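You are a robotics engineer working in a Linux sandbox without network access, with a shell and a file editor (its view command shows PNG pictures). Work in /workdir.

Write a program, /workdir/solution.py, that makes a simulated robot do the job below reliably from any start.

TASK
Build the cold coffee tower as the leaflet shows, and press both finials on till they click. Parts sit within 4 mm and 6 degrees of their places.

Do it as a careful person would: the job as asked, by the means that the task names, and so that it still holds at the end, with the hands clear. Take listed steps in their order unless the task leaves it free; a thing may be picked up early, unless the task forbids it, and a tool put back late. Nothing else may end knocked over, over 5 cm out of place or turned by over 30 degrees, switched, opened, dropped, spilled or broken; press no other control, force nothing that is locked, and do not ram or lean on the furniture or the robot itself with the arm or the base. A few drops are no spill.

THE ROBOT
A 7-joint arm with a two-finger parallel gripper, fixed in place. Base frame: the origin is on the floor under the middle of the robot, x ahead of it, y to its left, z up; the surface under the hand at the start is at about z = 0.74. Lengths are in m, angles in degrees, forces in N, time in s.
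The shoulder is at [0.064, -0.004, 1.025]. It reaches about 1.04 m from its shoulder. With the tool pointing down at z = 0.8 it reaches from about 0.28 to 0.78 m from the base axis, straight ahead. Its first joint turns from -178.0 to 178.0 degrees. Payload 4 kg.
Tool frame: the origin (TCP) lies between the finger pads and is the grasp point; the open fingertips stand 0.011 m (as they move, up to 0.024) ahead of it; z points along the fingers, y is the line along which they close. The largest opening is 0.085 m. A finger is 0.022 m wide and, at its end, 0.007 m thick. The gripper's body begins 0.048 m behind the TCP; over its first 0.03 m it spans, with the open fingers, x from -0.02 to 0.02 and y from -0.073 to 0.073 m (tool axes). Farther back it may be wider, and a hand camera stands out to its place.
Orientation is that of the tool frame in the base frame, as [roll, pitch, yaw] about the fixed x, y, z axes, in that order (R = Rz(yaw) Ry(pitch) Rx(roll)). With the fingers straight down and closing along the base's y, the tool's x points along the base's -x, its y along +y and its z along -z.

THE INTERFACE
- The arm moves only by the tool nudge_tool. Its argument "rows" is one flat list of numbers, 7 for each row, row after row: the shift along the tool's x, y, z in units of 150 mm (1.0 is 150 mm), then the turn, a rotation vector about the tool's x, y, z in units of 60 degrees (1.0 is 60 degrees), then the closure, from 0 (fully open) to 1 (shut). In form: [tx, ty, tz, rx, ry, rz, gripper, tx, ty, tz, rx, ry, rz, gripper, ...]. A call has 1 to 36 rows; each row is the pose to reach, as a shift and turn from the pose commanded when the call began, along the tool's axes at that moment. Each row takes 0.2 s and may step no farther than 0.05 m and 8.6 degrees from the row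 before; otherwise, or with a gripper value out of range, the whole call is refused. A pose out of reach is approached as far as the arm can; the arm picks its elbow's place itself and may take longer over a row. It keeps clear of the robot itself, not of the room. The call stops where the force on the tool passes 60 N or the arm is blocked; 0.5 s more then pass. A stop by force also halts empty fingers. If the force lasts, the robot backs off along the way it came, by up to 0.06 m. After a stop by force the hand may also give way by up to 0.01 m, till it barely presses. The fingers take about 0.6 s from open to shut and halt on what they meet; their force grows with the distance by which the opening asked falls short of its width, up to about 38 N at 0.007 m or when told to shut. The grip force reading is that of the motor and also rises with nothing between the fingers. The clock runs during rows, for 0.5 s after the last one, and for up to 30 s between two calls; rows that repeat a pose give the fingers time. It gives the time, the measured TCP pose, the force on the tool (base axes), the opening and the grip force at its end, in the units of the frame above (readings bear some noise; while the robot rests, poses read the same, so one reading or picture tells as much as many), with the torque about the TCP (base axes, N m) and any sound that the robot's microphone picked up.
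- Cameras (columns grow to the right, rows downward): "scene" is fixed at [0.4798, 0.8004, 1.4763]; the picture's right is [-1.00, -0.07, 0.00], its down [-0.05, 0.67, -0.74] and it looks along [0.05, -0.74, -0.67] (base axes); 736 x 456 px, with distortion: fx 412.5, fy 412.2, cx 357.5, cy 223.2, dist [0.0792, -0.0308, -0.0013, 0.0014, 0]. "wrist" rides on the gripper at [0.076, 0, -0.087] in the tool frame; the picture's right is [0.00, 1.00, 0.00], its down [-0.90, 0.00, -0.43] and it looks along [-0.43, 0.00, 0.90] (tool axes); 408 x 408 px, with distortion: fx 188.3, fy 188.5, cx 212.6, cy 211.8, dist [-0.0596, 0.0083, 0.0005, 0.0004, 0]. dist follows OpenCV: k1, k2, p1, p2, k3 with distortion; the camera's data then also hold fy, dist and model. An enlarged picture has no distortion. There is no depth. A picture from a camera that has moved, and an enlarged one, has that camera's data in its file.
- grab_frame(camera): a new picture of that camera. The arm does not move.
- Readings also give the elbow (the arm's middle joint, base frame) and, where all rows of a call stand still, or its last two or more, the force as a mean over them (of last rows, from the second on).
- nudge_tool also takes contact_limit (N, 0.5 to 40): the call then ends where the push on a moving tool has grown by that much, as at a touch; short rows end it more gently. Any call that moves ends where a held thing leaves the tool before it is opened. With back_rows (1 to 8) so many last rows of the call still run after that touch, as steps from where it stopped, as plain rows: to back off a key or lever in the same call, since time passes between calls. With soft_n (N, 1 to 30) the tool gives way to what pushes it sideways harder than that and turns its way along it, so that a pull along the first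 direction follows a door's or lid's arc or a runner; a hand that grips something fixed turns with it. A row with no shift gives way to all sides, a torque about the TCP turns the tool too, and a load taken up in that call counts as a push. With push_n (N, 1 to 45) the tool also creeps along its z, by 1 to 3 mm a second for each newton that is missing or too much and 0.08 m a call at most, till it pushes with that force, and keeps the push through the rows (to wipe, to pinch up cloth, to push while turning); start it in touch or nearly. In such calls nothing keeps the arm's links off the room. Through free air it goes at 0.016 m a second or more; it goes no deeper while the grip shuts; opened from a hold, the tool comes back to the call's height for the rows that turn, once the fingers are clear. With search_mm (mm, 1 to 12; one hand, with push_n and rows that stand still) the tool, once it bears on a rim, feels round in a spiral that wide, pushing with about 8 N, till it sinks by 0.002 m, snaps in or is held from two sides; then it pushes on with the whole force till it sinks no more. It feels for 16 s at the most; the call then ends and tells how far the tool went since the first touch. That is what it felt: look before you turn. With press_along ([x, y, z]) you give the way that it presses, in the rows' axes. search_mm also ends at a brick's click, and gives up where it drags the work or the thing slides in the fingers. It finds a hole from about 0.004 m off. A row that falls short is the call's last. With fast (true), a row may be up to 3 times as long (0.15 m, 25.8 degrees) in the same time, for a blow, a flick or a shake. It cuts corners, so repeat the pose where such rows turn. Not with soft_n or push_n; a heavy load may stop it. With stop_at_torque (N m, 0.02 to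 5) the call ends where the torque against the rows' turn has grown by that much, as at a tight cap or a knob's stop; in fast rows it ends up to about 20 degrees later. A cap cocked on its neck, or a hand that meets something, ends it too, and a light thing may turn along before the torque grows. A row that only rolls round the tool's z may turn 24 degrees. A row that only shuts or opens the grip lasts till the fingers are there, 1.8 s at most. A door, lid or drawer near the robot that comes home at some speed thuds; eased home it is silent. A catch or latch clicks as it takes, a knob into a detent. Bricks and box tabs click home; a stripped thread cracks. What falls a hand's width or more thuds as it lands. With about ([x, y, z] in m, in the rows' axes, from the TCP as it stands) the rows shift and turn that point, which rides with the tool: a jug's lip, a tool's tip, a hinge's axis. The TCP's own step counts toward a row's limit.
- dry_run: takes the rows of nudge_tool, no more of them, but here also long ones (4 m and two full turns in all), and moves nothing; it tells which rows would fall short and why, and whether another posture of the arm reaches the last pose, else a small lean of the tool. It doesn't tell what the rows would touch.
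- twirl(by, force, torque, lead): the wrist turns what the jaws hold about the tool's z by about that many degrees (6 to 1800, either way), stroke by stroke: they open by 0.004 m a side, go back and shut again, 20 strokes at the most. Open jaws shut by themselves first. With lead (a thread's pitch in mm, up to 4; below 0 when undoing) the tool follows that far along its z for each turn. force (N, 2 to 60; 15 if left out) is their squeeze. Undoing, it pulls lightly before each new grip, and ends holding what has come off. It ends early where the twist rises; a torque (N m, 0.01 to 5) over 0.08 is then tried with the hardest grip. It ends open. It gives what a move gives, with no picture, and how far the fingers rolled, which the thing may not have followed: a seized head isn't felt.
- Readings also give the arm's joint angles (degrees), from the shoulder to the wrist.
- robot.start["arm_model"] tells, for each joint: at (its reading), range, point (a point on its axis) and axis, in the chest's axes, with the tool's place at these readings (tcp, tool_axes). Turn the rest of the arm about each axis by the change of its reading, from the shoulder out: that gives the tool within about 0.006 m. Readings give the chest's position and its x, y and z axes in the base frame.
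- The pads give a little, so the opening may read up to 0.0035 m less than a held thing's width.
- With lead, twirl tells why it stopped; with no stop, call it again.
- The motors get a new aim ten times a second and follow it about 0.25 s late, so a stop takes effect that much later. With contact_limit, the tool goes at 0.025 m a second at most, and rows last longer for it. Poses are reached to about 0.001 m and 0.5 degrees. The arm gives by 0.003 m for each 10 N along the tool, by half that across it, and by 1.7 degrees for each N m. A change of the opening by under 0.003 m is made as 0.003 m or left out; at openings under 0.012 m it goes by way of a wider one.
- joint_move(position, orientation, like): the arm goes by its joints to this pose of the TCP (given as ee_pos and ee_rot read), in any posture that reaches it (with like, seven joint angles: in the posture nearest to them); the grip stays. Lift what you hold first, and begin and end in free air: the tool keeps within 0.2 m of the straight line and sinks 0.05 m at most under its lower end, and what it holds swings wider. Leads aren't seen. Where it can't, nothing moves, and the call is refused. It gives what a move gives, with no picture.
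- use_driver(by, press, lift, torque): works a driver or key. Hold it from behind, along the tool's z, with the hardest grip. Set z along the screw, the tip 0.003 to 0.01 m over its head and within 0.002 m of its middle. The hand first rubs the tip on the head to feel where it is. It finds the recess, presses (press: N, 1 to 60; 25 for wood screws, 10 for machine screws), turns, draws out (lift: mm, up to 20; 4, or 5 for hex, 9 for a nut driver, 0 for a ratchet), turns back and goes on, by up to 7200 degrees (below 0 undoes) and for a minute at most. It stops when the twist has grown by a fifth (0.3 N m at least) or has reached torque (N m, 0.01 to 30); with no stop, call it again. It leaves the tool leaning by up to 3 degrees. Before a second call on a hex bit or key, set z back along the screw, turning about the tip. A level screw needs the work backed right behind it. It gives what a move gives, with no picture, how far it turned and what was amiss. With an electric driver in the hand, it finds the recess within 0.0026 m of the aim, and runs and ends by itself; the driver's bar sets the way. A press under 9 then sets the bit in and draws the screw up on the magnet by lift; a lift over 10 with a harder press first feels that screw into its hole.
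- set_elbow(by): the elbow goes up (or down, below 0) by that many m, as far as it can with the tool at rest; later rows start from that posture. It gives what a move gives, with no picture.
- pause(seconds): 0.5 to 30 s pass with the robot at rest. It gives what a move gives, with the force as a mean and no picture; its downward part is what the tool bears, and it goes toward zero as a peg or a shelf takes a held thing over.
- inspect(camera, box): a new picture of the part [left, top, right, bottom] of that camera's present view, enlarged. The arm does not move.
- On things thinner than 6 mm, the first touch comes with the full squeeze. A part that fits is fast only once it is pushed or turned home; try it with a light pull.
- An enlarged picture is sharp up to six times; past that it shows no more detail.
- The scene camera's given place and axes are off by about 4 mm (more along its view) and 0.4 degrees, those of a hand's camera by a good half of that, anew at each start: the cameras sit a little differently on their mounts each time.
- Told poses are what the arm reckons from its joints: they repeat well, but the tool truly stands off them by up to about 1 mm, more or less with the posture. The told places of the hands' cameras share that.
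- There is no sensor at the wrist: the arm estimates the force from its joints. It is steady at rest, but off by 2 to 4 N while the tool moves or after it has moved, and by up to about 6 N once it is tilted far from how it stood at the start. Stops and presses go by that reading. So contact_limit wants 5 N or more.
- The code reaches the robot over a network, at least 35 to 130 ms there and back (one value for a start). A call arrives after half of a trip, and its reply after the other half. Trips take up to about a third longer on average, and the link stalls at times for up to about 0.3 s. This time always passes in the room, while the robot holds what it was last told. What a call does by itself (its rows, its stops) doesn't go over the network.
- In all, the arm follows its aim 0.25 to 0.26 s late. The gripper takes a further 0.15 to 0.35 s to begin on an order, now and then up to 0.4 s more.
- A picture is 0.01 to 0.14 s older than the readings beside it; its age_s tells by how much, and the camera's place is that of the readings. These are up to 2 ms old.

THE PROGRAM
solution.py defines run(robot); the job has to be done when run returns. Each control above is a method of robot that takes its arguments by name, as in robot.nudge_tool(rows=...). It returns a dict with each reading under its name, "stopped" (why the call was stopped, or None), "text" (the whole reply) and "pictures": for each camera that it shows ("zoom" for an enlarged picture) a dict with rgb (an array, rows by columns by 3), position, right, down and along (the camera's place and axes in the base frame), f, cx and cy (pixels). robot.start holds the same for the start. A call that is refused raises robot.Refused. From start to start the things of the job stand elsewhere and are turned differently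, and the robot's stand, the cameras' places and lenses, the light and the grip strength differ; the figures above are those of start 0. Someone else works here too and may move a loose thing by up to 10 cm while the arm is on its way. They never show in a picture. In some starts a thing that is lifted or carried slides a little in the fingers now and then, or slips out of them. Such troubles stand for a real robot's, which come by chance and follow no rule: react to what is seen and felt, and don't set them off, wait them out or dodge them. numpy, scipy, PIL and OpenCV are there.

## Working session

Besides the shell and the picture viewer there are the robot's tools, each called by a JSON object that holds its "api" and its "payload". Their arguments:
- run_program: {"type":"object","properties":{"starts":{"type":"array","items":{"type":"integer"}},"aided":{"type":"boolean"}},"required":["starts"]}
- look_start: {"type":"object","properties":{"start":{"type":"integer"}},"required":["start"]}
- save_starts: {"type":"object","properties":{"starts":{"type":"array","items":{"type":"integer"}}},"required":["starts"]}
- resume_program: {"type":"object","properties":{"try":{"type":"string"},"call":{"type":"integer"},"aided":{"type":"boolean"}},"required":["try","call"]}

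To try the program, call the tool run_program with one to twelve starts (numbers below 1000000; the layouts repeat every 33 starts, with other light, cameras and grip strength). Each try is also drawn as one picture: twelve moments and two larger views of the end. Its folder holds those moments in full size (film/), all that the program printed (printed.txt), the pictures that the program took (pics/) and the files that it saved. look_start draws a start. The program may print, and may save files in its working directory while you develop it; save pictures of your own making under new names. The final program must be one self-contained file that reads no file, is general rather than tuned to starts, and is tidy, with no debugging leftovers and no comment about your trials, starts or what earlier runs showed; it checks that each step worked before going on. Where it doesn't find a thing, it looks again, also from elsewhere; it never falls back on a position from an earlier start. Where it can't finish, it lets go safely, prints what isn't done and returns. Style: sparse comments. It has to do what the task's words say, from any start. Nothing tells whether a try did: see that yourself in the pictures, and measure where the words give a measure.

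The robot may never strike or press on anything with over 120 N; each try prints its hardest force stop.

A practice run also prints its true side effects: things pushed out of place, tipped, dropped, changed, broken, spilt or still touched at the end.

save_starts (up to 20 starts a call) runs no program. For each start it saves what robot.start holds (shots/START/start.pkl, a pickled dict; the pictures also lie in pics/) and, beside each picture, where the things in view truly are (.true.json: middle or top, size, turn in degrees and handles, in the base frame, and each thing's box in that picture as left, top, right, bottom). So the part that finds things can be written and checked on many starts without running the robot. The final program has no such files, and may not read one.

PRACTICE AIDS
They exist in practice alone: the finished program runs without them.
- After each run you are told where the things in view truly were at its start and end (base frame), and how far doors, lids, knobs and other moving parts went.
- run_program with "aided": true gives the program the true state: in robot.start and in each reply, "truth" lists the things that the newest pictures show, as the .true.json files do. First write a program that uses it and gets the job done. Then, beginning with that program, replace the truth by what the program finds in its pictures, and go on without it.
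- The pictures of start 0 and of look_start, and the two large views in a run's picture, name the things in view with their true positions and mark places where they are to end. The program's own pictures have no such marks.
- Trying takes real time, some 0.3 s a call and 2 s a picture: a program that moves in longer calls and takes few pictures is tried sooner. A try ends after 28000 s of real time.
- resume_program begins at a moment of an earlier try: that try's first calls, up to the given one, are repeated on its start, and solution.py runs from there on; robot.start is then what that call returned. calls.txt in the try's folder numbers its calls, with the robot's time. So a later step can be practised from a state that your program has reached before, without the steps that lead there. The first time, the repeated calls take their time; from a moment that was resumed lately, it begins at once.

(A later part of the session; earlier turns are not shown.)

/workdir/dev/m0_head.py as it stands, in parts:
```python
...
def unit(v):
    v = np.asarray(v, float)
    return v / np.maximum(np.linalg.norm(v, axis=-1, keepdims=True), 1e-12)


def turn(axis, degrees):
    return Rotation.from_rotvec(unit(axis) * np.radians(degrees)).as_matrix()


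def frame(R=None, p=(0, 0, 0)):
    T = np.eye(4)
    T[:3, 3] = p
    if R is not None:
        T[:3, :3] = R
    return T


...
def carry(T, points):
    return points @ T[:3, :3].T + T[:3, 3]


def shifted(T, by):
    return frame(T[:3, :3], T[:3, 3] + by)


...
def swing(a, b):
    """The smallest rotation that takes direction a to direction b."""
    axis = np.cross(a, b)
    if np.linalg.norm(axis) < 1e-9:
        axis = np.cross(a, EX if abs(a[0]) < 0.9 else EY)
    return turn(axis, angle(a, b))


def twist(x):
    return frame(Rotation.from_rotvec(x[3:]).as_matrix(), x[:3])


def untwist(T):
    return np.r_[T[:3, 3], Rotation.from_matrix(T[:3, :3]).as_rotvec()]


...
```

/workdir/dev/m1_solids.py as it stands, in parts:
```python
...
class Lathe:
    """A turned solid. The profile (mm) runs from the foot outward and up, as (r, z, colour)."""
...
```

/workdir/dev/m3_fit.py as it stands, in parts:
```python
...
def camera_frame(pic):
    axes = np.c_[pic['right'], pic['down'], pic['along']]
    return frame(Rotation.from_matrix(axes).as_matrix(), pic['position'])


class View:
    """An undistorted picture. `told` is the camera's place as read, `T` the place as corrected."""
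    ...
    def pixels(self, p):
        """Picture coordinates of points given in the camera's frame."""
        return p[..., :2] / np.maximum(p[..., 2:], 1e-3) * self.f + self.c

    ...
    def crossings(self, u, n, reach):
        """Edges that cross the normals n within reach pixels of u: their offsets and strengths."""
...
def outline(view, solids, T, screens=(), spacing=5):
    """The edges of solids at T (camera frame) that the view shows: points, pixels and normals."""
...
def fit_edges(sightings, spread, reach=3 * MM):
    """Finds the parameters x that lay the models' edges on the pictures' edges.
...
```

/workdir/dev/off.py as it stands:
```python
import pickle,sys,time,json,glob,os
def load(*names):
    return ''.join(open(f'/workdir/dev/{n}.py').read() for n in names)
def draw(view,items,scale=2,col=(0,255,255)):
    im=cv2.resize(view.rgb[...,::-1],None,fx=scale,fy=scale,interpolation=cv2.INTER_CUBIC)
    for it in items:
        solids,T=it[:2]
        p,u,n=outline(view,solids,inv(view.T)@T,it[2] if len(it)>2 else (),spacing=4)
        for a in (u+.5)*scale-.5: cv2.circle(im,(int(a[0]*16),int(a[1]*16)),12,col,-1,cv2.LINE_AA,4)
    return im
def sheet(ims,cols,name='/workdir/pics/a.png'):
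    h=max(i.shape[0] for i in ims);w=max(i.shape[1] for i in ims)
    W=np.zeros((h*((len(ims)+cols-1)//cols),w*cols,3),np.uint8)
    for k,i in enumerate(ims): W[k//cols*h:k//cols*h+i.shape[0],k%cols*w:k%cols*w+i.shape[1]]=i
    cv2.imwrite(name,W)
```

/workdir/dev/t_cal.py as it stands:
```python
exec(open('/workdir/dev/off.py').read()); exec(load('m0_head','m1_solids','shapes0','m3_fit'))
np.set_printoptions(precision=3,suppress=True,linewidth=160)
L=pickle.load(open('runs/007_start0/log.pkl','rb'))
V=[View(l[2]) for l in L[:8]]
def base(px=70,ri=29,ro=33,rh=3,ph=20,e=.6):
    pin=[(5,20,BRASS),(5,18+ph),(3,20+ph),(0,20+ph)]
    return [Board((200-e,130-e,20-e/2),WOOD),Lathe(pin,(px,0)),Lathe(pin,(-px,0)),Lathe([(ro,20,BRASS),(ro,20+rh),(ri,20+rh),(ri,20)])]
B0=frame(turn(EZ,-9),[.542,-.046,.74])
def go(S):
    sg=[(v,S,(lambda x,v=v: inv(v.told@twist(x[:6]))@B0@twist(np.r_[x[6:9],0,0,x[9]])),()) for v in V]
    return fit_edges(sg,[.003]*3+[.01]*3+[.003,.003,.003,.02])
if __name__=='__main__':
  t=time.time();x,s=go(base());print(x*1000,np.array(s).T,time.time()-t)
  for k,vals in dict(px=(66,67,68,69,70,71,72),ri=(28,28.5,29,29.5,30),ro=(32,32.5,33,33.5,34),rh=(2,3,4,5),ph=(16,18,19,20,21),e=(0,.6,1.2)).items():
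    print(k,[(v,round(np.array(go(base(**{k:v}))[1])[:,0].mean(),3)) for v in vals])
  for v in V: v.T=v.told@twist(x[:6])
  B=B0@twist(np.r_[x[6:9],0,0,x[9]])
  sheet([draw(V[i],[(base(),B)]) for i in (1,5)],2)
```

View /workdir/pics/a.png

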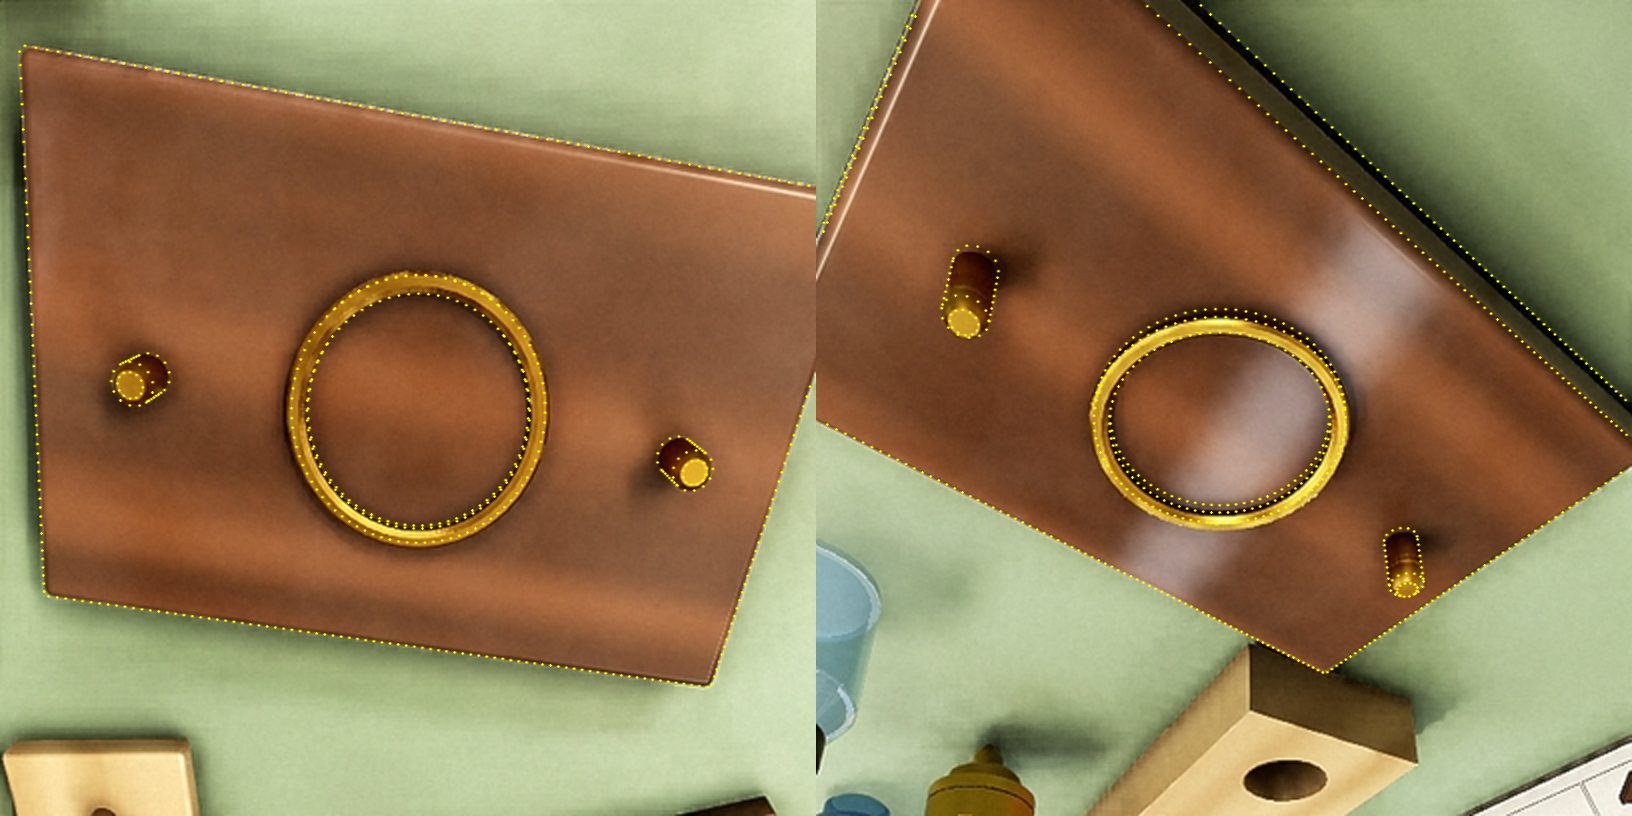

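```bash
cd /workdir; cat > dev/m5_arm.py <<'E'
# ---------------------------------------------------------------- the arm

MOUNT = frame(np.c_[EY, [-0.9026, 0, -0.4305], [-0.4305, 0, 0.9026]], [0.0755, 0, -0.0867])
OPEN = 0.085


def reading_pose(reading):
    return frame(Rotation.from_euler('xyz', reading['ee_rot'], degrees=True).as_matrix(), reading['ee_pos'])


class Kinematics:
    def __init__(self, start):
        model, chest = start['arm_model'], np.array(start['chest axes'])
        self.q0, self.limits = np.radians(model['at']), np.radians(model['range'])
        self.points = np.array(model['point']) @ chest + start['chest position']
        self.axes = unit(np.array(model['axis']) @ chest)
        self.T0 = reading_pose(start)
        self.K = np.array([np.cross(np.eye(3), a) for a in self.axes])

    def forward(self, q):
        """Tool poses, joint places and joint axes for rows of joint angles."""
        T = np.tile(np.eye(4), (len(q), 1, 1))
        places, axes = np.empty((2, len(q), 7, 3))
        for i, K in enumerate(self.K):
            R = T[:, :3, :3]
            places[:, i], axes[:, i] = R @ self.points[i] + T[:, :3, 3], R @ self.axes[i]
            d = (q[:, i] - self.q0[i])[:, None, None]
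            T[:, :3, :3] = R @ (np.eye(3) + np.sin(d) * K + (1 - np.cos(d)) * (K @ K))
            T[:, :3, 3] = places[:, i] - T[:, :3, :3] @ self.points[i]
        return T @ self.T0, places, axes

    def solve(self, goals, seed=None):
        """Elbow-up joint angles for a stack of tool poses, and whether each is reached."""
        if seed is None:
            q = np.tile(np.radians([0, 30, 0, 80, 0, 60, 0]), (len(goals), 1))
            wrist = goals[:, :3, 3] - 0.3 * goals[:, :3, 2]
            q[:, 0] = np.arctan2(wrist[:, 1], wrist[:, 0] - self.points[0, 0])
            D = np.swapaxes(self.forward(q)[0], 1, 2) @ goals
            q[:, 6] = -np.arctan2(D[:, 1, 0] - D[:, 0, 1], D[:, 0, 0] + D[:, 1, 1])
        else:
            q = np.broadcast_to(seed, (len(goals), 7)).copy()
        low, high = (self.limits + np.radians([[4, -4]] * 3 + [[10, -3]] + [[4, -4]] * 2 + [[6, -6]])).T
        for i in range(30):
            T, places, axes = self.forward(q)
            spin = Rotation.from_matrix(goals[:, :3, :3] @ np.swapaxes(T[:, :3, :3], 1, 2)).as_rotvec()
            error = np.hstack([goals[:, :3, 3] - T[:, :3, 3], 0.3 * spin])
            J = np.concatenate([np.cross(axes, T[:, None, :3, 3] - places), 0.3 * axes], 2)
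            Jt = np.swapaxes(J, 1, 2)
            pull = -0.3 * (i < 20) * q * [0, 0, 1, 0, 0.1, 0, 0]
            rest = error[..., None] - Jt @ pull[..., None]
            dq = pull + (J @ np.linalg.solve(Jt @ J + 3e-4 * np.eye(6), rest))[..., 0]
            q = q + dq / np.maximum(1, np.abs(dq).max(1, keepdims=True) / 0.4)
            if seed is None and i < 20:
                q[:, 6] = (q[:, 6] + np.pi) % (2 * np.pi) - np.pi
            q = np.clip(q, low, high)
        return q, np.linalg.norm(error, axis=1) < 1.5 * MM


def between(A, B, step=0.045, turn_step=8.0):
    """Poses on the straight way from A to B, without A."""
    spin = Rotation.from_matrix(A[:3, :3].T @ B[:3, :3]).as_rotvec()
    shift = B[:3, 3] - A[:3, 3]
    n = int(np.ceil(max(np.linalg.norm(shift) / step, np.degrees(np.linalg.norm(spin)) / turn_step, 1e-9)))
    return [frame(A[:3, :3] @ Rotation.from_rotvec(spin * t).as_matrix(), A[:3, 3] + shift * t)
            for t in np.arange(1, n + 1) / n]


E
cat > dev/x_lift.py <<'E'
import pickle
DOWN=np.diag([-1.,1,-1])
class A:
    def __init__(s,robot):
        s.r=robot;s.K=Kinematics(robot.start);s.last=robot.start;s.T=reading_pose(robot.start);s.g=0.;s.log=[]
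    def send(s,poses,**kw):
        for i in range(0,len(poses),36):
            rows=[]
            for P in poses[i:i+36]:
                x=untwist(inv(s.T)@P);rows+=list(x[:3]/.15)+list(np.degrees(x[3:])/60)+[s.g]
            t0=s.last['time']
            s.last=r=s.r.nudge_tool(rows=[float(v) for v in rows],**kw)
            s.T=P
            e=untwist(inv(P)@reading_pose(r))
            q,ok=s.K.solve(P[None])
            print(len(rows)//7,'rows',round(r['time']-t0,1),'s err',np.round(e[:3]*1e3,1),np.round(np.degrees(e[3:]),1),r['stopped'],'q',r['joint angles'],np.round(np.degrees(q[0])),'F',r['ft_force'],r['finger_gap'],r['grasp_force'])
            if r['stopped'] or np.linalg.norm(e[:3])>.003:
                print(r['text']); s.T=reading_pose(r); return
    def line(s,P,**kw): s.send(between(s.T,P),**kw)
    def via(s,P):
        q0=np.radians(s.last['joint angles']);q,ok=s.K.solve(P[None])
        if not ok[0]: print('UNREACH',P[:3,3])
        Ts=s.K.forward(q0+(q[0]-q0)*np.linspace(0,1,200)[:,None])[0]
        out=[s.T]
        for T in Ts[1:]:
            x=untwist(inv(out[-1])@T)
            if np.linalg.norm(x[:3])>.04 or np.degrees(np.linalg.norm(x[3:]))>6.5: out.append(T)
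        s.send(out[1:]+between(out[-1],P))
    def grip(s,gap):
        s.g=float(np.clip(1-gap/.085,0,1)); s.send([s.T])
    def zoom(s,cam,X,half,tag):
        ref=s.r.start['pictures'][cam]
        C=camera_frame(ref) if cam=='scene' else s.T@MOUNT
        c=carry(inv(C),X);x=c[:2]/c[2];k=ref['dist'];r2=x@x;u=x*(1+k[0]*r2+k[1]*r2*r2)*ref['f']+[ref['cx'],ref['cy']]
        h=max(34,half/c[2]*ref['f']);H,W=ref['rgb'].shape[:2]
        b=[int(np.clip(u[0]-h,0,W)),int(np.clip(u[1]-h,0,H)),int(np.clip(u[0]+h,0,W)),int(np.clip(u[1]+h,0,H))]
        r=s.r.inspect(camera=cam,box=b);s.log.append((tag,cam,s.T,s.last,r['pictures']['zoom']))
def run(robot):
    a=A(robot); eye=np.array(robot.start['pictures']['scene']['position'])
    X=np.array([.47,.33,1.12]);d=unit(eye-X);h=unit(np.cross(EZ,d));z=np.cross(h,d)
    side=frame(np.c_[np.cross(h,z),h,z],X)
    if side[:3,0]@d>0: side=side@frame(turn(EZ,180))
    S2=side@frame(turn(EZ,-90))
    if not a.K.solve(S2[None])[1][0]: S2=side@frame(turn(EZ,90))
    a.via(side)
    for g in (.085,.056,.022,0):
        a.grip(g);a.zoom('scene',X-.04*z,.1,f'grip {g}')
        a.zoom('wrist',X,.06,f'gripw {g}')
    a.via(S2);a.zoom('scene',X-.1*z,.16,'side')
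    a.grip(.085)
    items=dict(basket=(.402,-.354,.803,0),disc=(.544,-.482,.762,10),lid=(.372,-.204,.78,0),carafe=(.454,-.193,.795,0),valve=(.547,-.268,.793,0),amber=(.735,-.358,.812,25),funnel=(.686,-.52,.793,35),blue=BLUE_AT,spost=(.541,.339,.80,0))
    for n,(x,y,zz,tilt) in items.items():
        az=np.degrees(np.arctan2(y,x-.06))
        R=turn(EZ,az)@turn(EY,-tilt)@turn(EZ,180)@DOWN
        G=frame(R,[x,y,zz]);G=shifted(G,EZ*0) if not tilt else shifted(G,-EZ*.004)
        up=shifted(G,EZ*.12-.06*R[:,2]); hi=frame(turn(EZ,az)@turn(EZ,180)@DOWN,[.45*np.cos(np.radians(az)),.45*np.sin(np.radians(az)),1.05])
        print('==',n)
        a.via(hi);a.via(up);a.line(shifted(G,-.05*R[:,2]));a.line(G);a.grip(0);a.line(shifted(G,EZ*.05));a.via(up);a.via(hi)
        S=side@frame(turn(EY,0)); 
        rel=G[:3,:3].T@EZ
        S=frame(swing(side[:3,:3]@rel,-z)@side[:3,:3],X)
        a.via(S);a.zoom('scene',X+.02*z,.055,n);a.zoom('wrist',X+.02*z,.05,n)
        if n in('spost','disc','lid','basket'):
            a.via(frame(turn(np.cross(z,d),40)@S[:3,:3],X));a.zoom('scene',X+.02*z,.05,n+' under')
        a.via(hi);a.via(up);a.via(shifted(G,EZ*.04));a.line(shifted(G,EZ*.002));a.send(between(a.T,shifted(G,-EZ*.002),.002),contact_limit=6);a.grip(.085);a.line(shifted(G,-.06*R[:,2]));a.via(up);a.via(hi)
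        pickle.dump(a.log,open('log.pkl','wb'))
E
cat > dev/t1.py <<'E'
exec(open('/workdir/dev/t_cal.py').read().split("if __name__")[0])
x,s=go(base(ri=29.7,ro=34,rh=5,e=1.2));E=twist(x[:6]);print(x*1e3)
def ray(i,u):
    v=View(L[i][2],E);return v.T[:3,3],unit(v.T[:3,:3]@np.r_[(np.array(u)-v.c)/v.f,1])
for i,us in((17,[(278,190),(390,305),(390,80)]),(18,[(222,280),(390,345),(390,200)])):
    for z in(.82,.83,.84):
        P=[]
        for u in us:
            o,d=ray(i,u);P.append((o+d*(z-o[2])/d[2])[:2])
        P=np.array(P);A=np.c_[2*P,np.ones(3)];c=np.linalg.solve(A,(P**2).sum(1));print(i,z,c[:2],np.sqrt(c[2]+c[:2]@c[:2]))
E
python3 dev/t1.py
```

```text
[-0.238  2.024  1.029  6.131  2.152 -1.937 -0.827 -0.456  0.476 11.451]
17 0.82 [ 0.513 -0.344] 0.027691399276291166
17 0.83 [ 0.509 -0.345] 0.02631728300065117
17 0.84 [ 0.506 -0.346] 0.02494316672501454
18 0.82 [ 0.508 -0.354] 0.030435516434379205
18 0.83 [ 0.496 -0.35 ] 0.028227932081417044
18 0.84 [ 0.485 -0.346] 0.02602034772845281
```

```bash
cd /workdir; cat > dev/t1.py <<'E'
exec(open('/workdir/dev/t_cal.py').read().split("if __name__")[0])
x,s=go(base(ri=29.7,ro=34,rh=5,e=1.2));E=twist(x[:6])
W=[View(L[i][2],E) for i in(17,18)]
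best=[]
for r in (27,28,29,30):
  for z in (.815,.825,.835):
    S=[Lathe([(r,-50,BLUE),(r,0),(r-2.5,0),(r-2.5,-5)])]
    T=frame(None,[.51,-.348,z])
    x,s=fit_edges([(v,S,(lambda x,v=v: inv(v.T)@shifted(T,x)),()) for v in W],[.01]*3,.008)
    best.append((np.mean([a[0] for a in s]),r,T[:3,3]+x))
for b in sorted(best,key=lambda b:-b[0])[:4]: print(b)
E
python3 dev/t1.py
```

```text
(np.float64(0.2017048376159924), 29, array([ 0.507, -0.354,  0.818]))
(np.float64(0.20085322995798002), 29, array([ 0.507, -0.354,  0.818]))
(np.float64(0.20052336776300314), 29, array([ 0.507, -0.354,  0.818]))
(np.float64(0.18628068624792246), 28, array([ 0.505, -0.354,  0.82 ]))
```

```bash
cd /workdir; cat dev/m0_head.py dev/m3_fit.py dev/m5_arm.py dev/x_lift.py | sed 's/BLUE_AT/(.506,-.354,.812,0)/' > solution.py
```

```text
(no output)
```

{"api": "run_program", "payload": {"starts": [0]}}

```text
start 0: the program ran to its end; ended at 304 s after 205 calls; force stops 0; side effects: none; picture: runs/008_start0/film.png
truly, at the start (base frame, m): tower base middle [0.542, -0.046, 0.76], turned -9.0 degrees; medium post middle [0.647, 0.235, 0.812], turned -90.0 degrees; medium post middle [0.647, 0.185, 0.812], turned -90.0 degrees; tower shelf middle [0.498, 0.133, 0.746], turned -165.0 degrees; short post middle [0.541, 0.339, 0.792], turned 34.0 degrees; short post middle [0.739, 0.103, 0.78], turned 125.0 degrees; tower shelf middle [0.446, 0.248, 0.746], turned -14.0 degrees; long post middle [0.646, 0.335, 0.824], turned -90.0 degrees; long post middle [0.647, 0.285, 0.824], turned -90.0 degrees; tower shelf middle [0.501, 0.347, 0.746], turned -3.0 degrees; small carafe middle [0.454, -0.193, 0.776], turned 86.0 degrees; china funnel middle [0.686, -0.52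, 0.766], turned 62.0 degrees; amber beaker middle [0.735, -0.358, 0.778], turned 59.0 degrees; grounds basket middle [0.402, -0.354, 0.768], turned -168.0 degrees; spreader disc middle [0.544, -0.482, 0.748], turned -54.0 degrees; drip valve middle [0.547, -0.268, 0.764], turned 29.0 degrees
truly, at the end (base frame, m): tower base middle [0.542, -0.046, 0.76], turned -9.0 degrees; medium post middle [0.647, 0.235, 0.812], turned -90.0 degrees; medium post middle [0.647, 0.185, 0.812], turned -90.0 degrees; tower shelf middle [0.498, 0.133, 0.746], turned -165.0 degrees; short post middle [0.542, 0.34, 0.792], turned 26.0 degrees; short post middle [0.739, 0.103, 0.78], turned 125.0 degrees; tower shelf middle [0.446, 0.248, 0.746], turned -14.0 degrees; long post middle [0.646, 0.335, 0.824], turned -90.0 degrees; long post middle [0.647, 0.285, 0.824], turned -90.0 degrees; tower shelf middle [0.501, 0.347, 0.746], turned -3.0 degrees; small carafe middle [0.456, -0.193, 0.776], turned 79.0 degrees; china funnel middle [0.686, -0.519, 0.766], turned 64.0 degrees; amber beaker middle [0.735, -0.357, 0.778], turned 59.0 degrees; grounds basket middle [0.403, -0.355, 0.768], turned -170.0 degrees; spreader disc middle [0.545, -0.481, 0.748], turned -56.0 degrees; drip valve middle [0.548, -0.268, 0.764], turned 29.0 degrees
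, 56.4, -6.3] [35. 51.  0. 73. -0. 56.  0.] F [-0.5, 0.9, 0.0] 0.0851 0.1
1 rows 1.5 s err [0.4 0.8 1.6] [ 0.  -0.3  0.2] None q [30.0, 52.5, -9.9, 72.2, 9.4, 56.4, -6.3] [35. 51.  0. 73. -0. 56.  0.] F [-0.3, -1.0, -0.5] 0.022 37.6
2 rows 1.0 s err [0.7 0.1 1.4] [ 0.1 -0.3  0.2] None q [29.9, 48.8, -10.4, 69.6, 8.7, 62.7, -5.8] [35. 48.  0. 70. -0. 62.  0.] F [0.7, 0.5, -2.2] 0.022 38.4
4 rows 1.4 s err [ 0.5 -0.3  1. ] [-0.  -0.   0.3] None q [30.2, 42.2, -10.8, 57.6, 7.4, 80.9, -4.5] [35. 41.  0. 58.  0. 81.  0.] F [0.5, 0.8, -1.9] 0.022 38.0
6 rows 1.7 s err [ 0.9 -0.1  0.4] [-0.1  0.1  0.1] None q [29.5, 14.1, -13.6, 90.0, 3.5, 76.2, -8.4] [40. 13. -0. 90.  0. 76. -5.] F [1.2, 1.2, -2.2] 0.022 37.8
20 rows 4.6 s err [-0.  -1.9  1.5] [0.  0.2 0. ] None q [22.1, 17.1, 3.7, 84.0, -38.3, 69.5, -99.0] [  18.   17.   -2.   84.  -37.   69. -100.] F [-2.0, 0.1, -1.1] 0.022 38.1
7 rows 2.1 s err [ 0.8 -0.9  1. ] [-0.   0.1  0.1] None q [0.4, 25.3, -4.9, 108.5, -83.0, 75.3, -47.9] [  2.  25.  -3. 109. -83.  76. -48.] F [-1.6, 0.0, -4.0] 0.022 38.1
20 rows 4.6 s err [ 1.4 -0.7  1.1] [ 0.  -0.1  0.2] None q [29.5, 14.3, -13.6, 89.8, 3.4, 76.3, -8.5] [40. 13. -0. 90.  0. 76. -5.] F [-1.6, -0.8, -1.6] 0.022 37.7
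6 rows 1.8 s err [1.2 0.7 1.7] [-0.1 -0.   0.1] None q [31.1, 42.1, -8.7, 57.6, 6.0, 80.7, -3.5] [35. 41.  0. 58.  0. 81.  0.] F [-0.3, 1.0, -0.4] 0.0217 37.3
4 rows 1.4 s err [0.8 0.7 1.4] [-0.  -0.   0.1] None q [31.0, 49.1, -8.0, 70.7, 7.0, 60.7, -4.6] [35. 48.  0. 71. -0. 61.  0.] F [0.2, 1.6, -0.5] 0.0217 37.9
1 rows 1.5 s err [ 1.3 -0.1  0.6] [ 0.  -0.1  0.1] None q [31.2, 52.0, -7.7, 72.3, 7.3, 56.3, -4.9] [35. 51.  0. 73. -0. 56.  0.] F [1.0, -0.2, -1.8] 0.0217 37.9
3 rows 1.2 s err [ 1.5  0.2 -0.1] [-0.  -0.   0.1] None q [31.2, 52.2, -7.6, 72.4, 7.3, 55.9, -4.9] [35. 52.  0. 73. -0. 55.  0.] F [-0.2, 1.3, 1.4] 0.0217 37.5
1 rows 2.3 s err [1.2 0.4 1.6] [ 0.  -0.1  0.1] None q [31.2, 52.4, -7.6, 72.4, 7.3, 55.8, -4.9] [35. 52.  0. 73. -0. 55.  0.] F [0.8, 0.3, 0.9] 0.0851 0.1
2 rows 1.0 s err [-0.1 -0.1  1.1] [ 0.  -0.1  0.1] None q [31.0, 47.6, -8.1, 69.5, 6.7, 63.3, -4.5] [35. 47.  0. 70.  0. 63.  0.] F [0.9, 0.8, -1.2] 0.0851 0.2
4 rows 1.5 s err [ 1.  -0.   1.1] [-0.   0.1  0.2] None q [31.3, 42.0, -8.5, 57.6, 5.8, 80.7, -3.5] [35. 41.  0. 58.  0. 81.  0.] F [0.9, -0.3, -0.4] 0.0851 0.0
6 rows 1.9 s err [ 0.6 -0.5  1.1] [-0.1 -0.   0.1] None q [31.4, 14.0, -11.1, 90.1, 2.9, 76.2, -7.8] [40. 13. -0. 90.  0. 76. -5.] F [1.4, 1.4, 0.1] 0.0851 0.0
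```

```bash
cd /workdir; grep -A1 -E "^==|UNREACH|stopped|short" runs/008_start0/printed.txt | cut -c1-120| head -20; awk '/1 rows 1\.[0-9] s/ && $NF>20 {print $(NF-1),$NF}' runs/008_start0/printed.txt | tr '\n' ';'; python3 - <<'E'
import pickle,cv2,numpy as np
exec(open('dev/off.py').read())
L=pickle.load(open('runs/008_start0/log.pkl','rb'))
ims=[]
for i,(tag,cam,T,r,p) in enumerate(L):
    if cam!='scene': continue
    im=p['rgb'][:,141:595,::-1].copy(); cv2.putText(im,f'{i} {tag}',(5,20),0,.6,(0,255,255),2); ims.append(im)
sheet(ims,5)
E
```

```text
== basket
18 rows 4.2 s err [-0.7  0.5  0.3] [ 0.2 -0.2  0. ] None q [-11.3, 19.6, 57.4, 90.3, -16.9, 79.6, 24.4] [-52.  14.  -0. 
--
== disc
1 rows 0.7 s err [-0.5  0.2  0.5] [0.1 0.1 0.1] None q [-7.8, 20.1, 60.6, 90.8, -17.8, 79.4, 25.2] [-51.  14.  -0.  89. 
--
5 rows 1.3 s err [ 3.  -0.3 -9.5] [ 0.2 -0.1  0.1] stopped in row 4: the force on the tool changed by as much as was ask
time: 80.3
--
stopped in row 4: the force on the tool changed by as much as was asked; the commanded pose now lies on the row's line, 
1 rows 1.2 s err [-0.6 -0.7  0. ] [0. 0. 0.] None q [-27.1, 64.7, 42.8, 63.3, -46.9, 57.4, 25.8] [-45.  60.   0.  62.  -
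--
== lid
3 rows 1.1 s err [-1.1 -2.1  1.9] [-0.5  0.1 -0.3] None q [2.2, 16.5, 52.6, 92.5, -12.9, 77.4, 19.1] [-38.  13.  -0.  91
--
== carafe
2 rows 1.0 s err [-0.4  0.7 -0.6] [0.  0.  0.2] None q [8.4, 15.6, 50.7, 92.6, -12.3, 77.6, 17.6] [-30.  13.  -0.  91.  
--
3 rows 1.4 s err [ 0.3 -0.6 -3.5] [-0.   0.1  0.3] stopped in row 3: the force on the tool changed by as much as was ask
time: 137.2
0.0 28.5;0.0539 36.8;0.0539 38.2;0.0553 37.9;0.0451 37.4;0.0542 37.2;0.0577 37.4;0.022 37.6;0.0217 37.9;
```

View /workdir/pics/a.png

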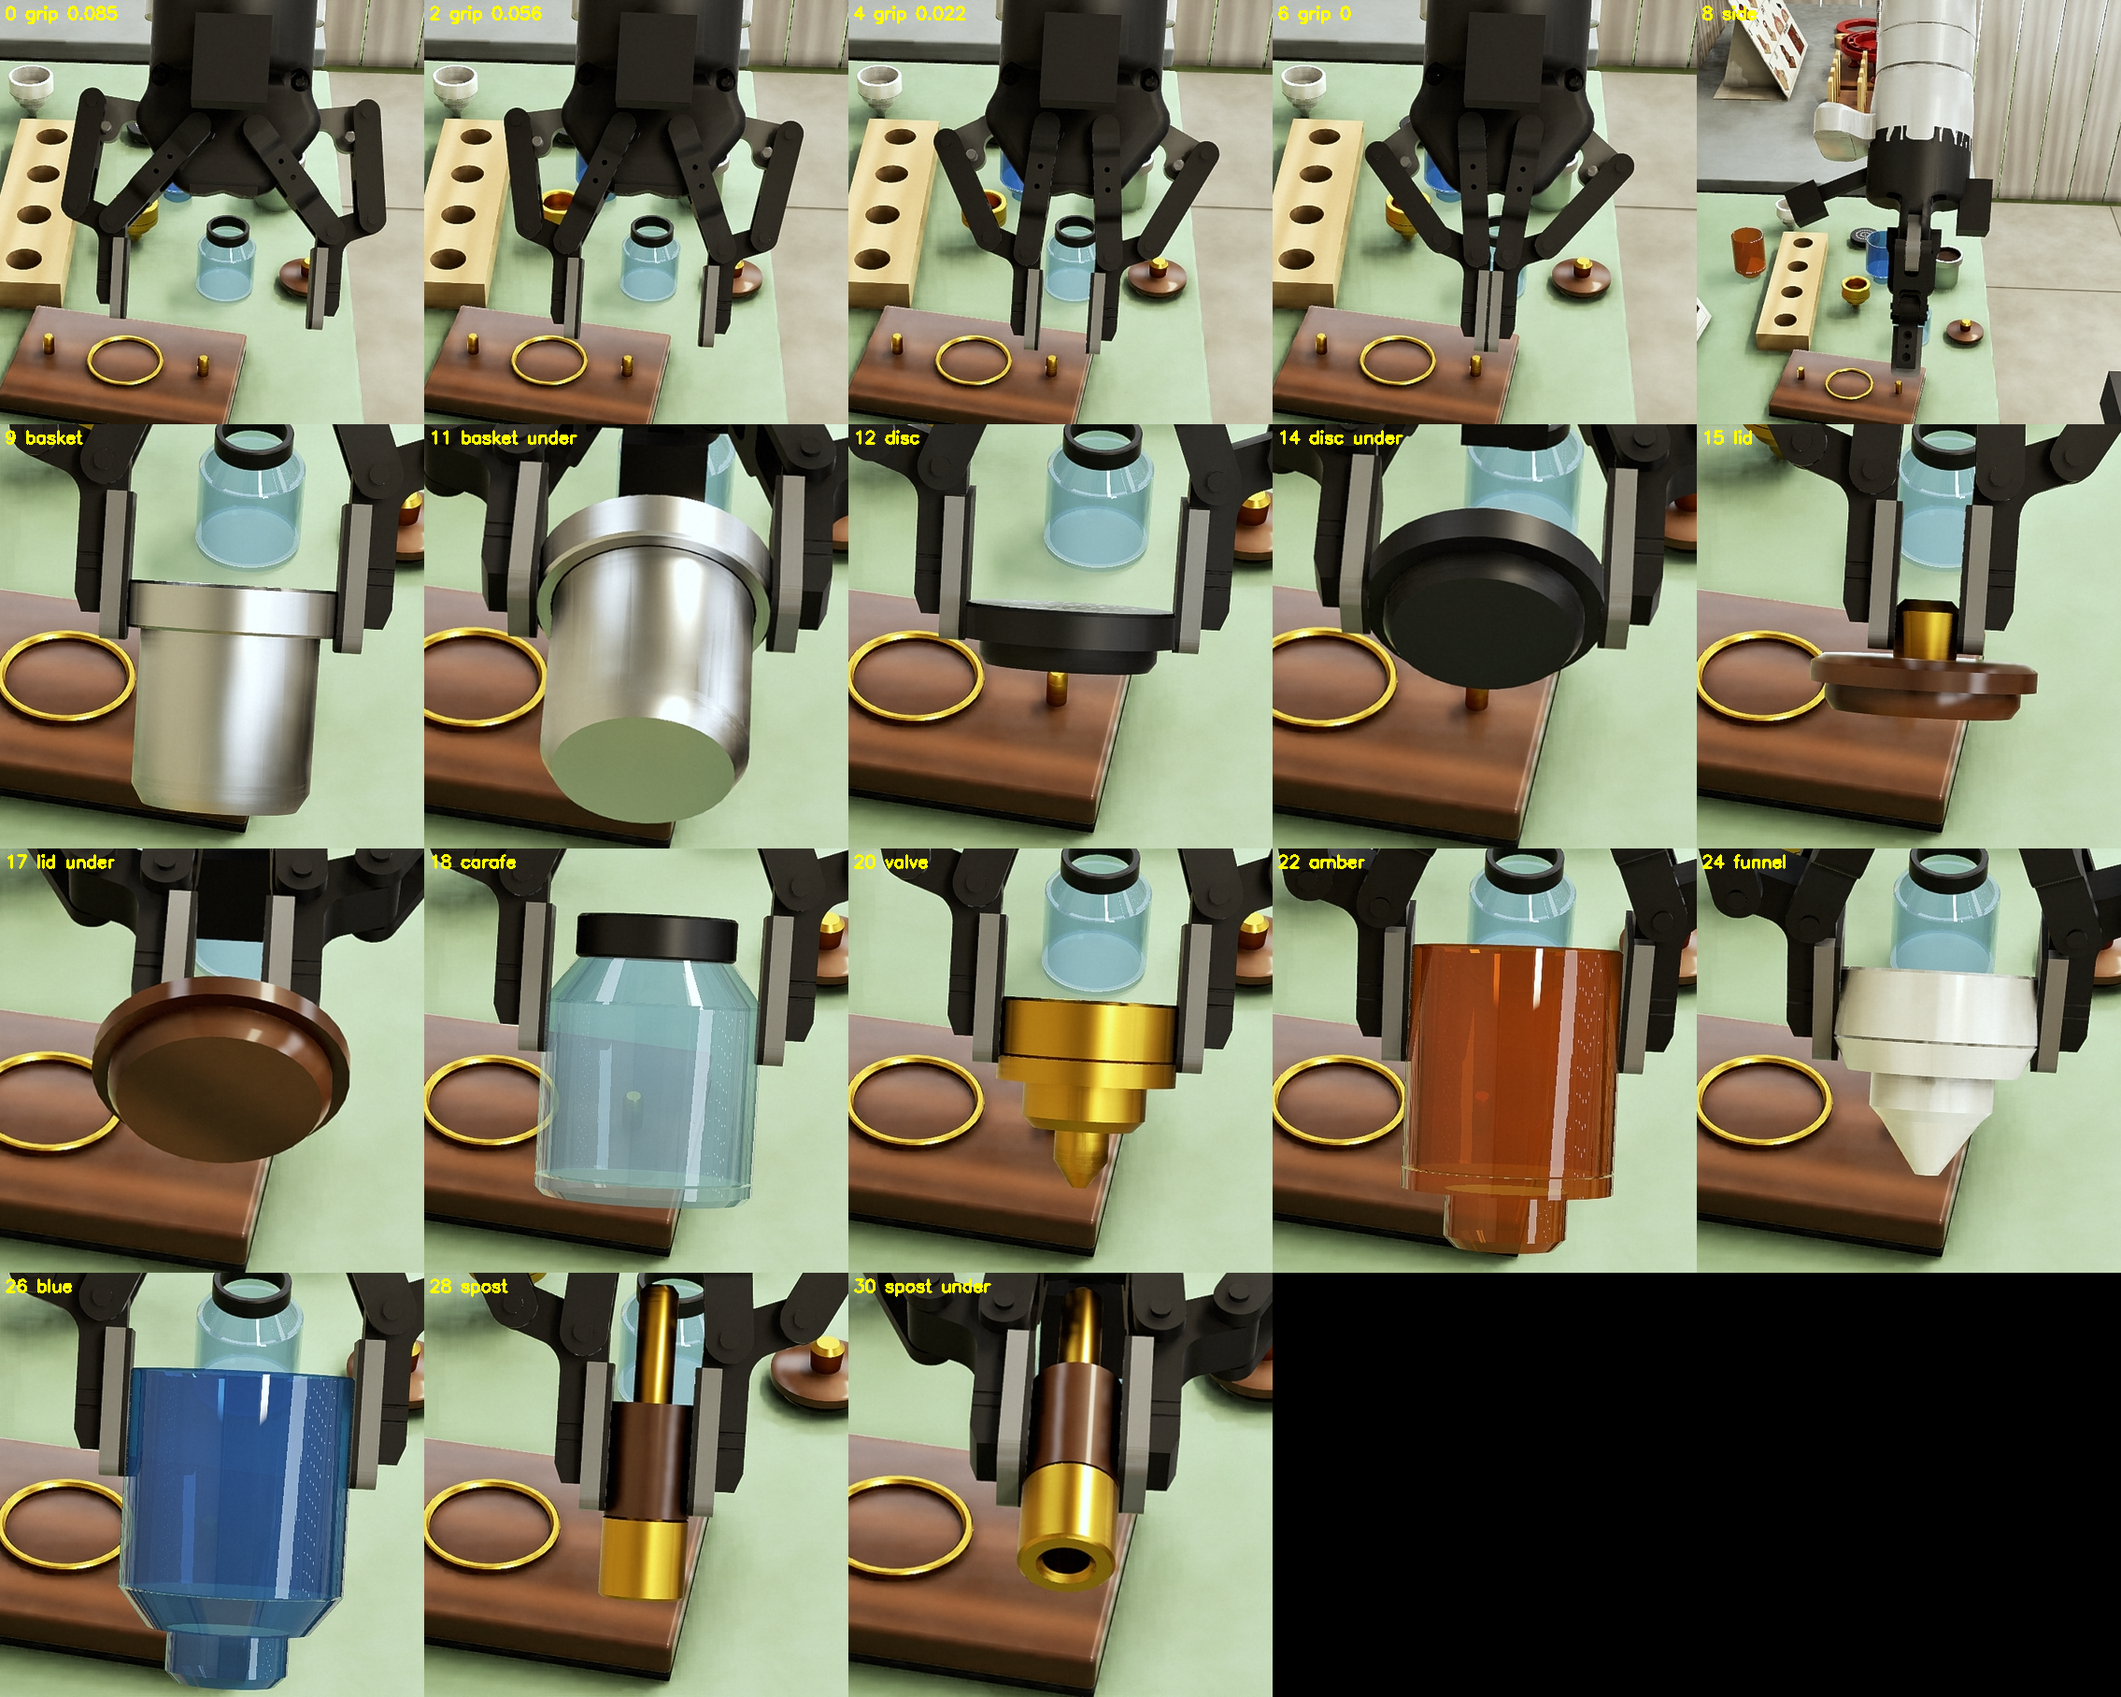

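```bash
cd /workdir
cat > dev/t_shape.py <<'E'
exec(open('/workdir/dev/t_cal.py').read().split("if __name__")[0]);exec(load('m5_arm'))
x,s=go(base(ri=29.7,ro=34,rh=5,e=1.2));E=twist(x[:6])
M=pickle.load(open('runs/008_start0/log.pkl','rb'))
P=dict(
basket=([(0,0,STEEL),(19.5,0),(22.8,7.5),(22.8,45),(27.5,45),(27.5,57),(24,57,GROUNDS),(23.3,50),(0,50)],(.402,-.354),[9,10],.803-.74),
disc=([(0,0,BLACK),(20,0),(22.3,3),(22.3,6),(27.5,6),(27.5,15.5),(0,15.5)],(.544,-.482),[13,14],.018),
lid=([(0,0,WOOD),(23,0),(25,3),(25,7),(29,7),(29,12.5),(27,14),(8,14,BRASS),(8,25),(6,28),(0,28)],(.372,-.204),[19],.04),
carafe=([(0,0,AQUA),(25,0),(28,4),(28,50),(20.1,61),(20.5,61,BLACK),(20.5,72),(16.5,72),(16.5,61.1)],(.454,-.193),[8],.055),
valve=([(0,0,BRASS),(2,0),(6,8),(6,14),(13,14),(15.3,17),(15.3,26),(23,26),(23,33),(22.5,33),(22.5,48),(18,48),(16.5,46),(16.5,33),(0,33)],(.547,-.268),[11,12],.053),
amber=([(0,0,AMBER),(13,0),(15.3,3),(15.3,14),(27,14),(27,77),(24.3,77),(24.3,19),(0,19)],(.735,-.358),[15],.068),
funnel=([(0,0,WHITE),(3,0),(15.5,16.5),(15.5,26),(22.5,26),(26,34),(24.5,52),(21,52),(21,36),(0,36)],(.686,-.52),[16],.049),
blue=([(0,0,BLUE),(13,0),(15.5,3),(15.5,14),(21,14),(29,24),(29,80),(26.5,80),(26.5,24.1),(0,24.1)],(.506,-.354),[17,18],.072),
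spost=([(5.9,20,BLACK),(5.9,2,BRASS),(7.5,0),(11,0),(11,20,WOOD),(10.8,20.1),(10.8,50),(5,50,BRASS),(5,78),(3,80),(0,80)],(.541,.339),[20,21],.048),
)
def shapefit(prof,VT,clear,fixz=True):
    prof=[list(p) for p in prof]
    rs=sorted({p[0] for p in prof}-{0});zs=sorted({p[1] for p in prof}-{0})
    ir=[rs.index(p[0]) if p[0] else -1 for p in prof];iz=[len(rs)+zs.index(p[1]) if p[1] else -1 for p in prof]
    y0=np.array(rs+zs,float);y=y0.copy()
    def mk(y): return [[y[a] if a>=0 else 0,y[b] if b>=0 else 0]+p[2:] for a,b,p in zip(ir,iz,prof)]
    for it in range(14):
        S=Lathe(mk(y),clear=clear);n=len(y);N=n+6*len(VT)
        H=np.zeros((N,N));g=np.zeros(N);H[:n,:n]=np.eye(n)/.5**2;g[:n]=(y0-y)/.5**2;sup=[]
        for k,(v,T,sp) in enumerate(VT):
            x,s=fit_edges([(v,[S],lambda x:inv(v.T)@T@twist(x),())],sp,.004 if it==0 else .0005);T=VT[k][1]=T@twist(x);sup.append(s[0][0])
            C=inv(v.T)@T;p,u,nn=outline(v,[S],C,spacing=3)
            r=np.hypot(p[:,0],p[:,1]);q=np.c_[r,p[:,2]];A=np.c_[S.r,S.z];D=np.c_[S.dr,S.dz]
            t=np.clip(((q[:,None]-A[:-1])*D).sum(2)/(D*D).sum(1),0,1);d=np.linalg.norm(A[:-1]+t[...,None]*D-q[:,None],axis=2);i=d.argmin(1);t=t[np.arange(len(i)),i]
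            dr=((v.pixels(carry(C,p+1e-5*p*[1,1,0]/r[:,None]))-u)*nn).sum(1)*100;dz=((v.pixels(carry(C,p+1e-5*EZ))-u)*nn).sum(1)*100
            J=np.zeros((len(p),N+1))
            for j,w in((i,1-t),(i+1,t)):
                np.add.at(J,(np.arange(len(p)),np.array(ir)[j]),w*dr);np.add.at(J,(np.arange(len(p)),np.array(iz)[j]),w*dz)
            J=J[:,:N]
            for a in range(6): J[:,n+6*k+a]=((v.pixels(carry(C@twist(np.eye(6)[a]*1e-5),p))-u)*nn).sum(1)*1e5;H[n+6*k+a,n+6*k+a]+=sp[a]**-2
            sg=2 if it<5 else 1.2
            off,st=v.crossings(u,nn,8);w=st*np.exp(-.5*(off/sg)**2);tot=w.sum(1);W=tot/(tot+.25)
            H+=J.T*W@J;g+=J.T@(W*(w*off).sum(1)/(tot+1e-9))
        y=y+np.linalg.solve(H,g)[:n]
    return mk(y),sup
# scene camera correction from the short post
ims=[];corr=None
for n,(prof,xy,idx,h) in P.items():
    VT=[[View(L[i][2],E),frame(None,[*xy,.752 if n=='spost' else .74]),[.002,.002,.001,1e-4,1e-4,1e-4]] for i in idx]
    for tag,cam,T,r,p in M:
        if tag.split()[0]!=n: continue
        v=View(p,E if cam=='wrist' else np.eye(4));T=reading_pose(r)
        tilt=dict(disc=10,amber=25,funnel=35).get(n,0)
        G=frame(turn(EY,-tilt)@turn(EZ,180)@np.diag([-1.,1,-1]),[0,0,h]);O=T@inv(G)
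        if cam=='scene':
            S=Lathe(prof,clear=n in('amber','blue'));best=[]
            for a in(-.006,0,.006):
              for b in(-.008,0,.008):
                O1=O@frame(None,[0,a,b]);x,s=fit_edges([(v,[S],lambda x:inv(v.T)@O1@twist(x),())],[.002,.005,.005,.02,.02,1e-4],.004);best.append((s[0][0],O1@twist(x)))
            O=max(best,key=lambda b:b[0])[1]
        VT.append([v,O,[.001,.002,.002,.02,.02,1e-4]])
    q,sup=shapefit(prof,VT,n in('amber','blue','carafe'))
    print(n,[(round(float(p[0]),1),round(float(p[1]),1)) for p in q],np.round(sup,2))
    for v,T,_ in VT:
        if v.size[0]==408 and v is not VT[0][0] and v is not VT[len(idx)+1][0]: continue
        if len(VT)>len(idx)+2 and v is VT[-1][0]: continue
        im=draw(v,[([Lathe(q,clear=n in('amber','blue','carafe'))],T)],1,(0,0,255))
        ims.append(im[23:431,164:572] if im.shape[1]>408 else im)
sheet(ims,6)
E
python3 dev/t_shape.py
```

```text
basket [(0.0, 0.0), (20.2, 0.0), (23.1, 5.6), (23.1, 45.2), (27.1, 45.2), (27.1, 57.2), (23.4, 57.2), (23.6, 48.8), (0.0, 48.8)] [0.49 0.4  0.55 0.43 0.51]
disc [(0.0, 0.0), (21.4, 0.0), (23.3, 3.9), (23.3, 6.5), (27.9, 6.5), (27.9, 15.1), (0.0, 15.1)] [0.67 0.58 0.41 0.56 0.35]
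lid [(0.0, 0.0), (23.0, 0.0), (25.2, 4.0), (25.2, 7.0), (28.9, 7.0), (28.9, 12.0), (26.6, 14.3), (9.1, 14.3), (9.1, 26.1), (6.0, 29.1), (0.0, 29.1)] [0.42 0.41 0.34 0.5 ]
carafe [(0.0, 0.0), (26.0, 0.0), (27.6, 4.5), (27.6, 49.5), (20.0, 61.2), (20.0, 61.2), (20.0, 72.2), (16.9, 72.2), (16.9, 61.2)] [0.39 0.45 0.26]
valve [(0.0, 0.0), (2.3, 0.0), (7.1, 7.4), (7.1, 14.1), (13.0, 14.1), (15.3, 17.1), (15.3, 26.3), (22.7, 26.3), (22.7, 33.1), (22.5, 33.1), (22.5, 47.8), (17.9, 47.8), (16.4, 46.3), (16.4, 33.1), (0.0, 33.1)] [0.41 0.44 0.52 0.41]
amber [(0.0, 0.0), (13.1, 0.0), (15.8, 3.0), (15.8, 15.2), (27.0, 15.2), (27.0, 77.0), (24.1, 77.0), (24.1, 20.2), (0.0, 20.2)] [0.27 0.36 0.4 ]
funnel [(0.0, 0.0), (2.7, 0.0), (15.5, 17.1), (15.5, 26.0), (21.7, 26.0), (25.6, 34.1), (25.4, 51.8), (22.1, 51.8), (22.1, 34.2), (0.0, 34.2)] [0.41 0.49 0.58]
blue [(0.0, 0.0), (12.7, 0.0), (15.8, 2.9), (15.8, 14.0), (21.0, 14.0), (28.9, 24.2), (28.9, 80.2), (25.9, 80.2), (25.9, 24.2), (0.0, 24.2)] [0.35 0.22 0.38 0.27]
spost [(5.5, 20.4), (5.5, 1.6), (6.9, 0.0), (10.9, 0.0), (10.9, 20.4), (10.7, 20.5), (10.7, 50.0), (4.9, 50.0), (4.9, 77.5), (3.3, 79.9), (0.0, 79.9)] [0.39 0.47 0.52 0.44 0.41]
```

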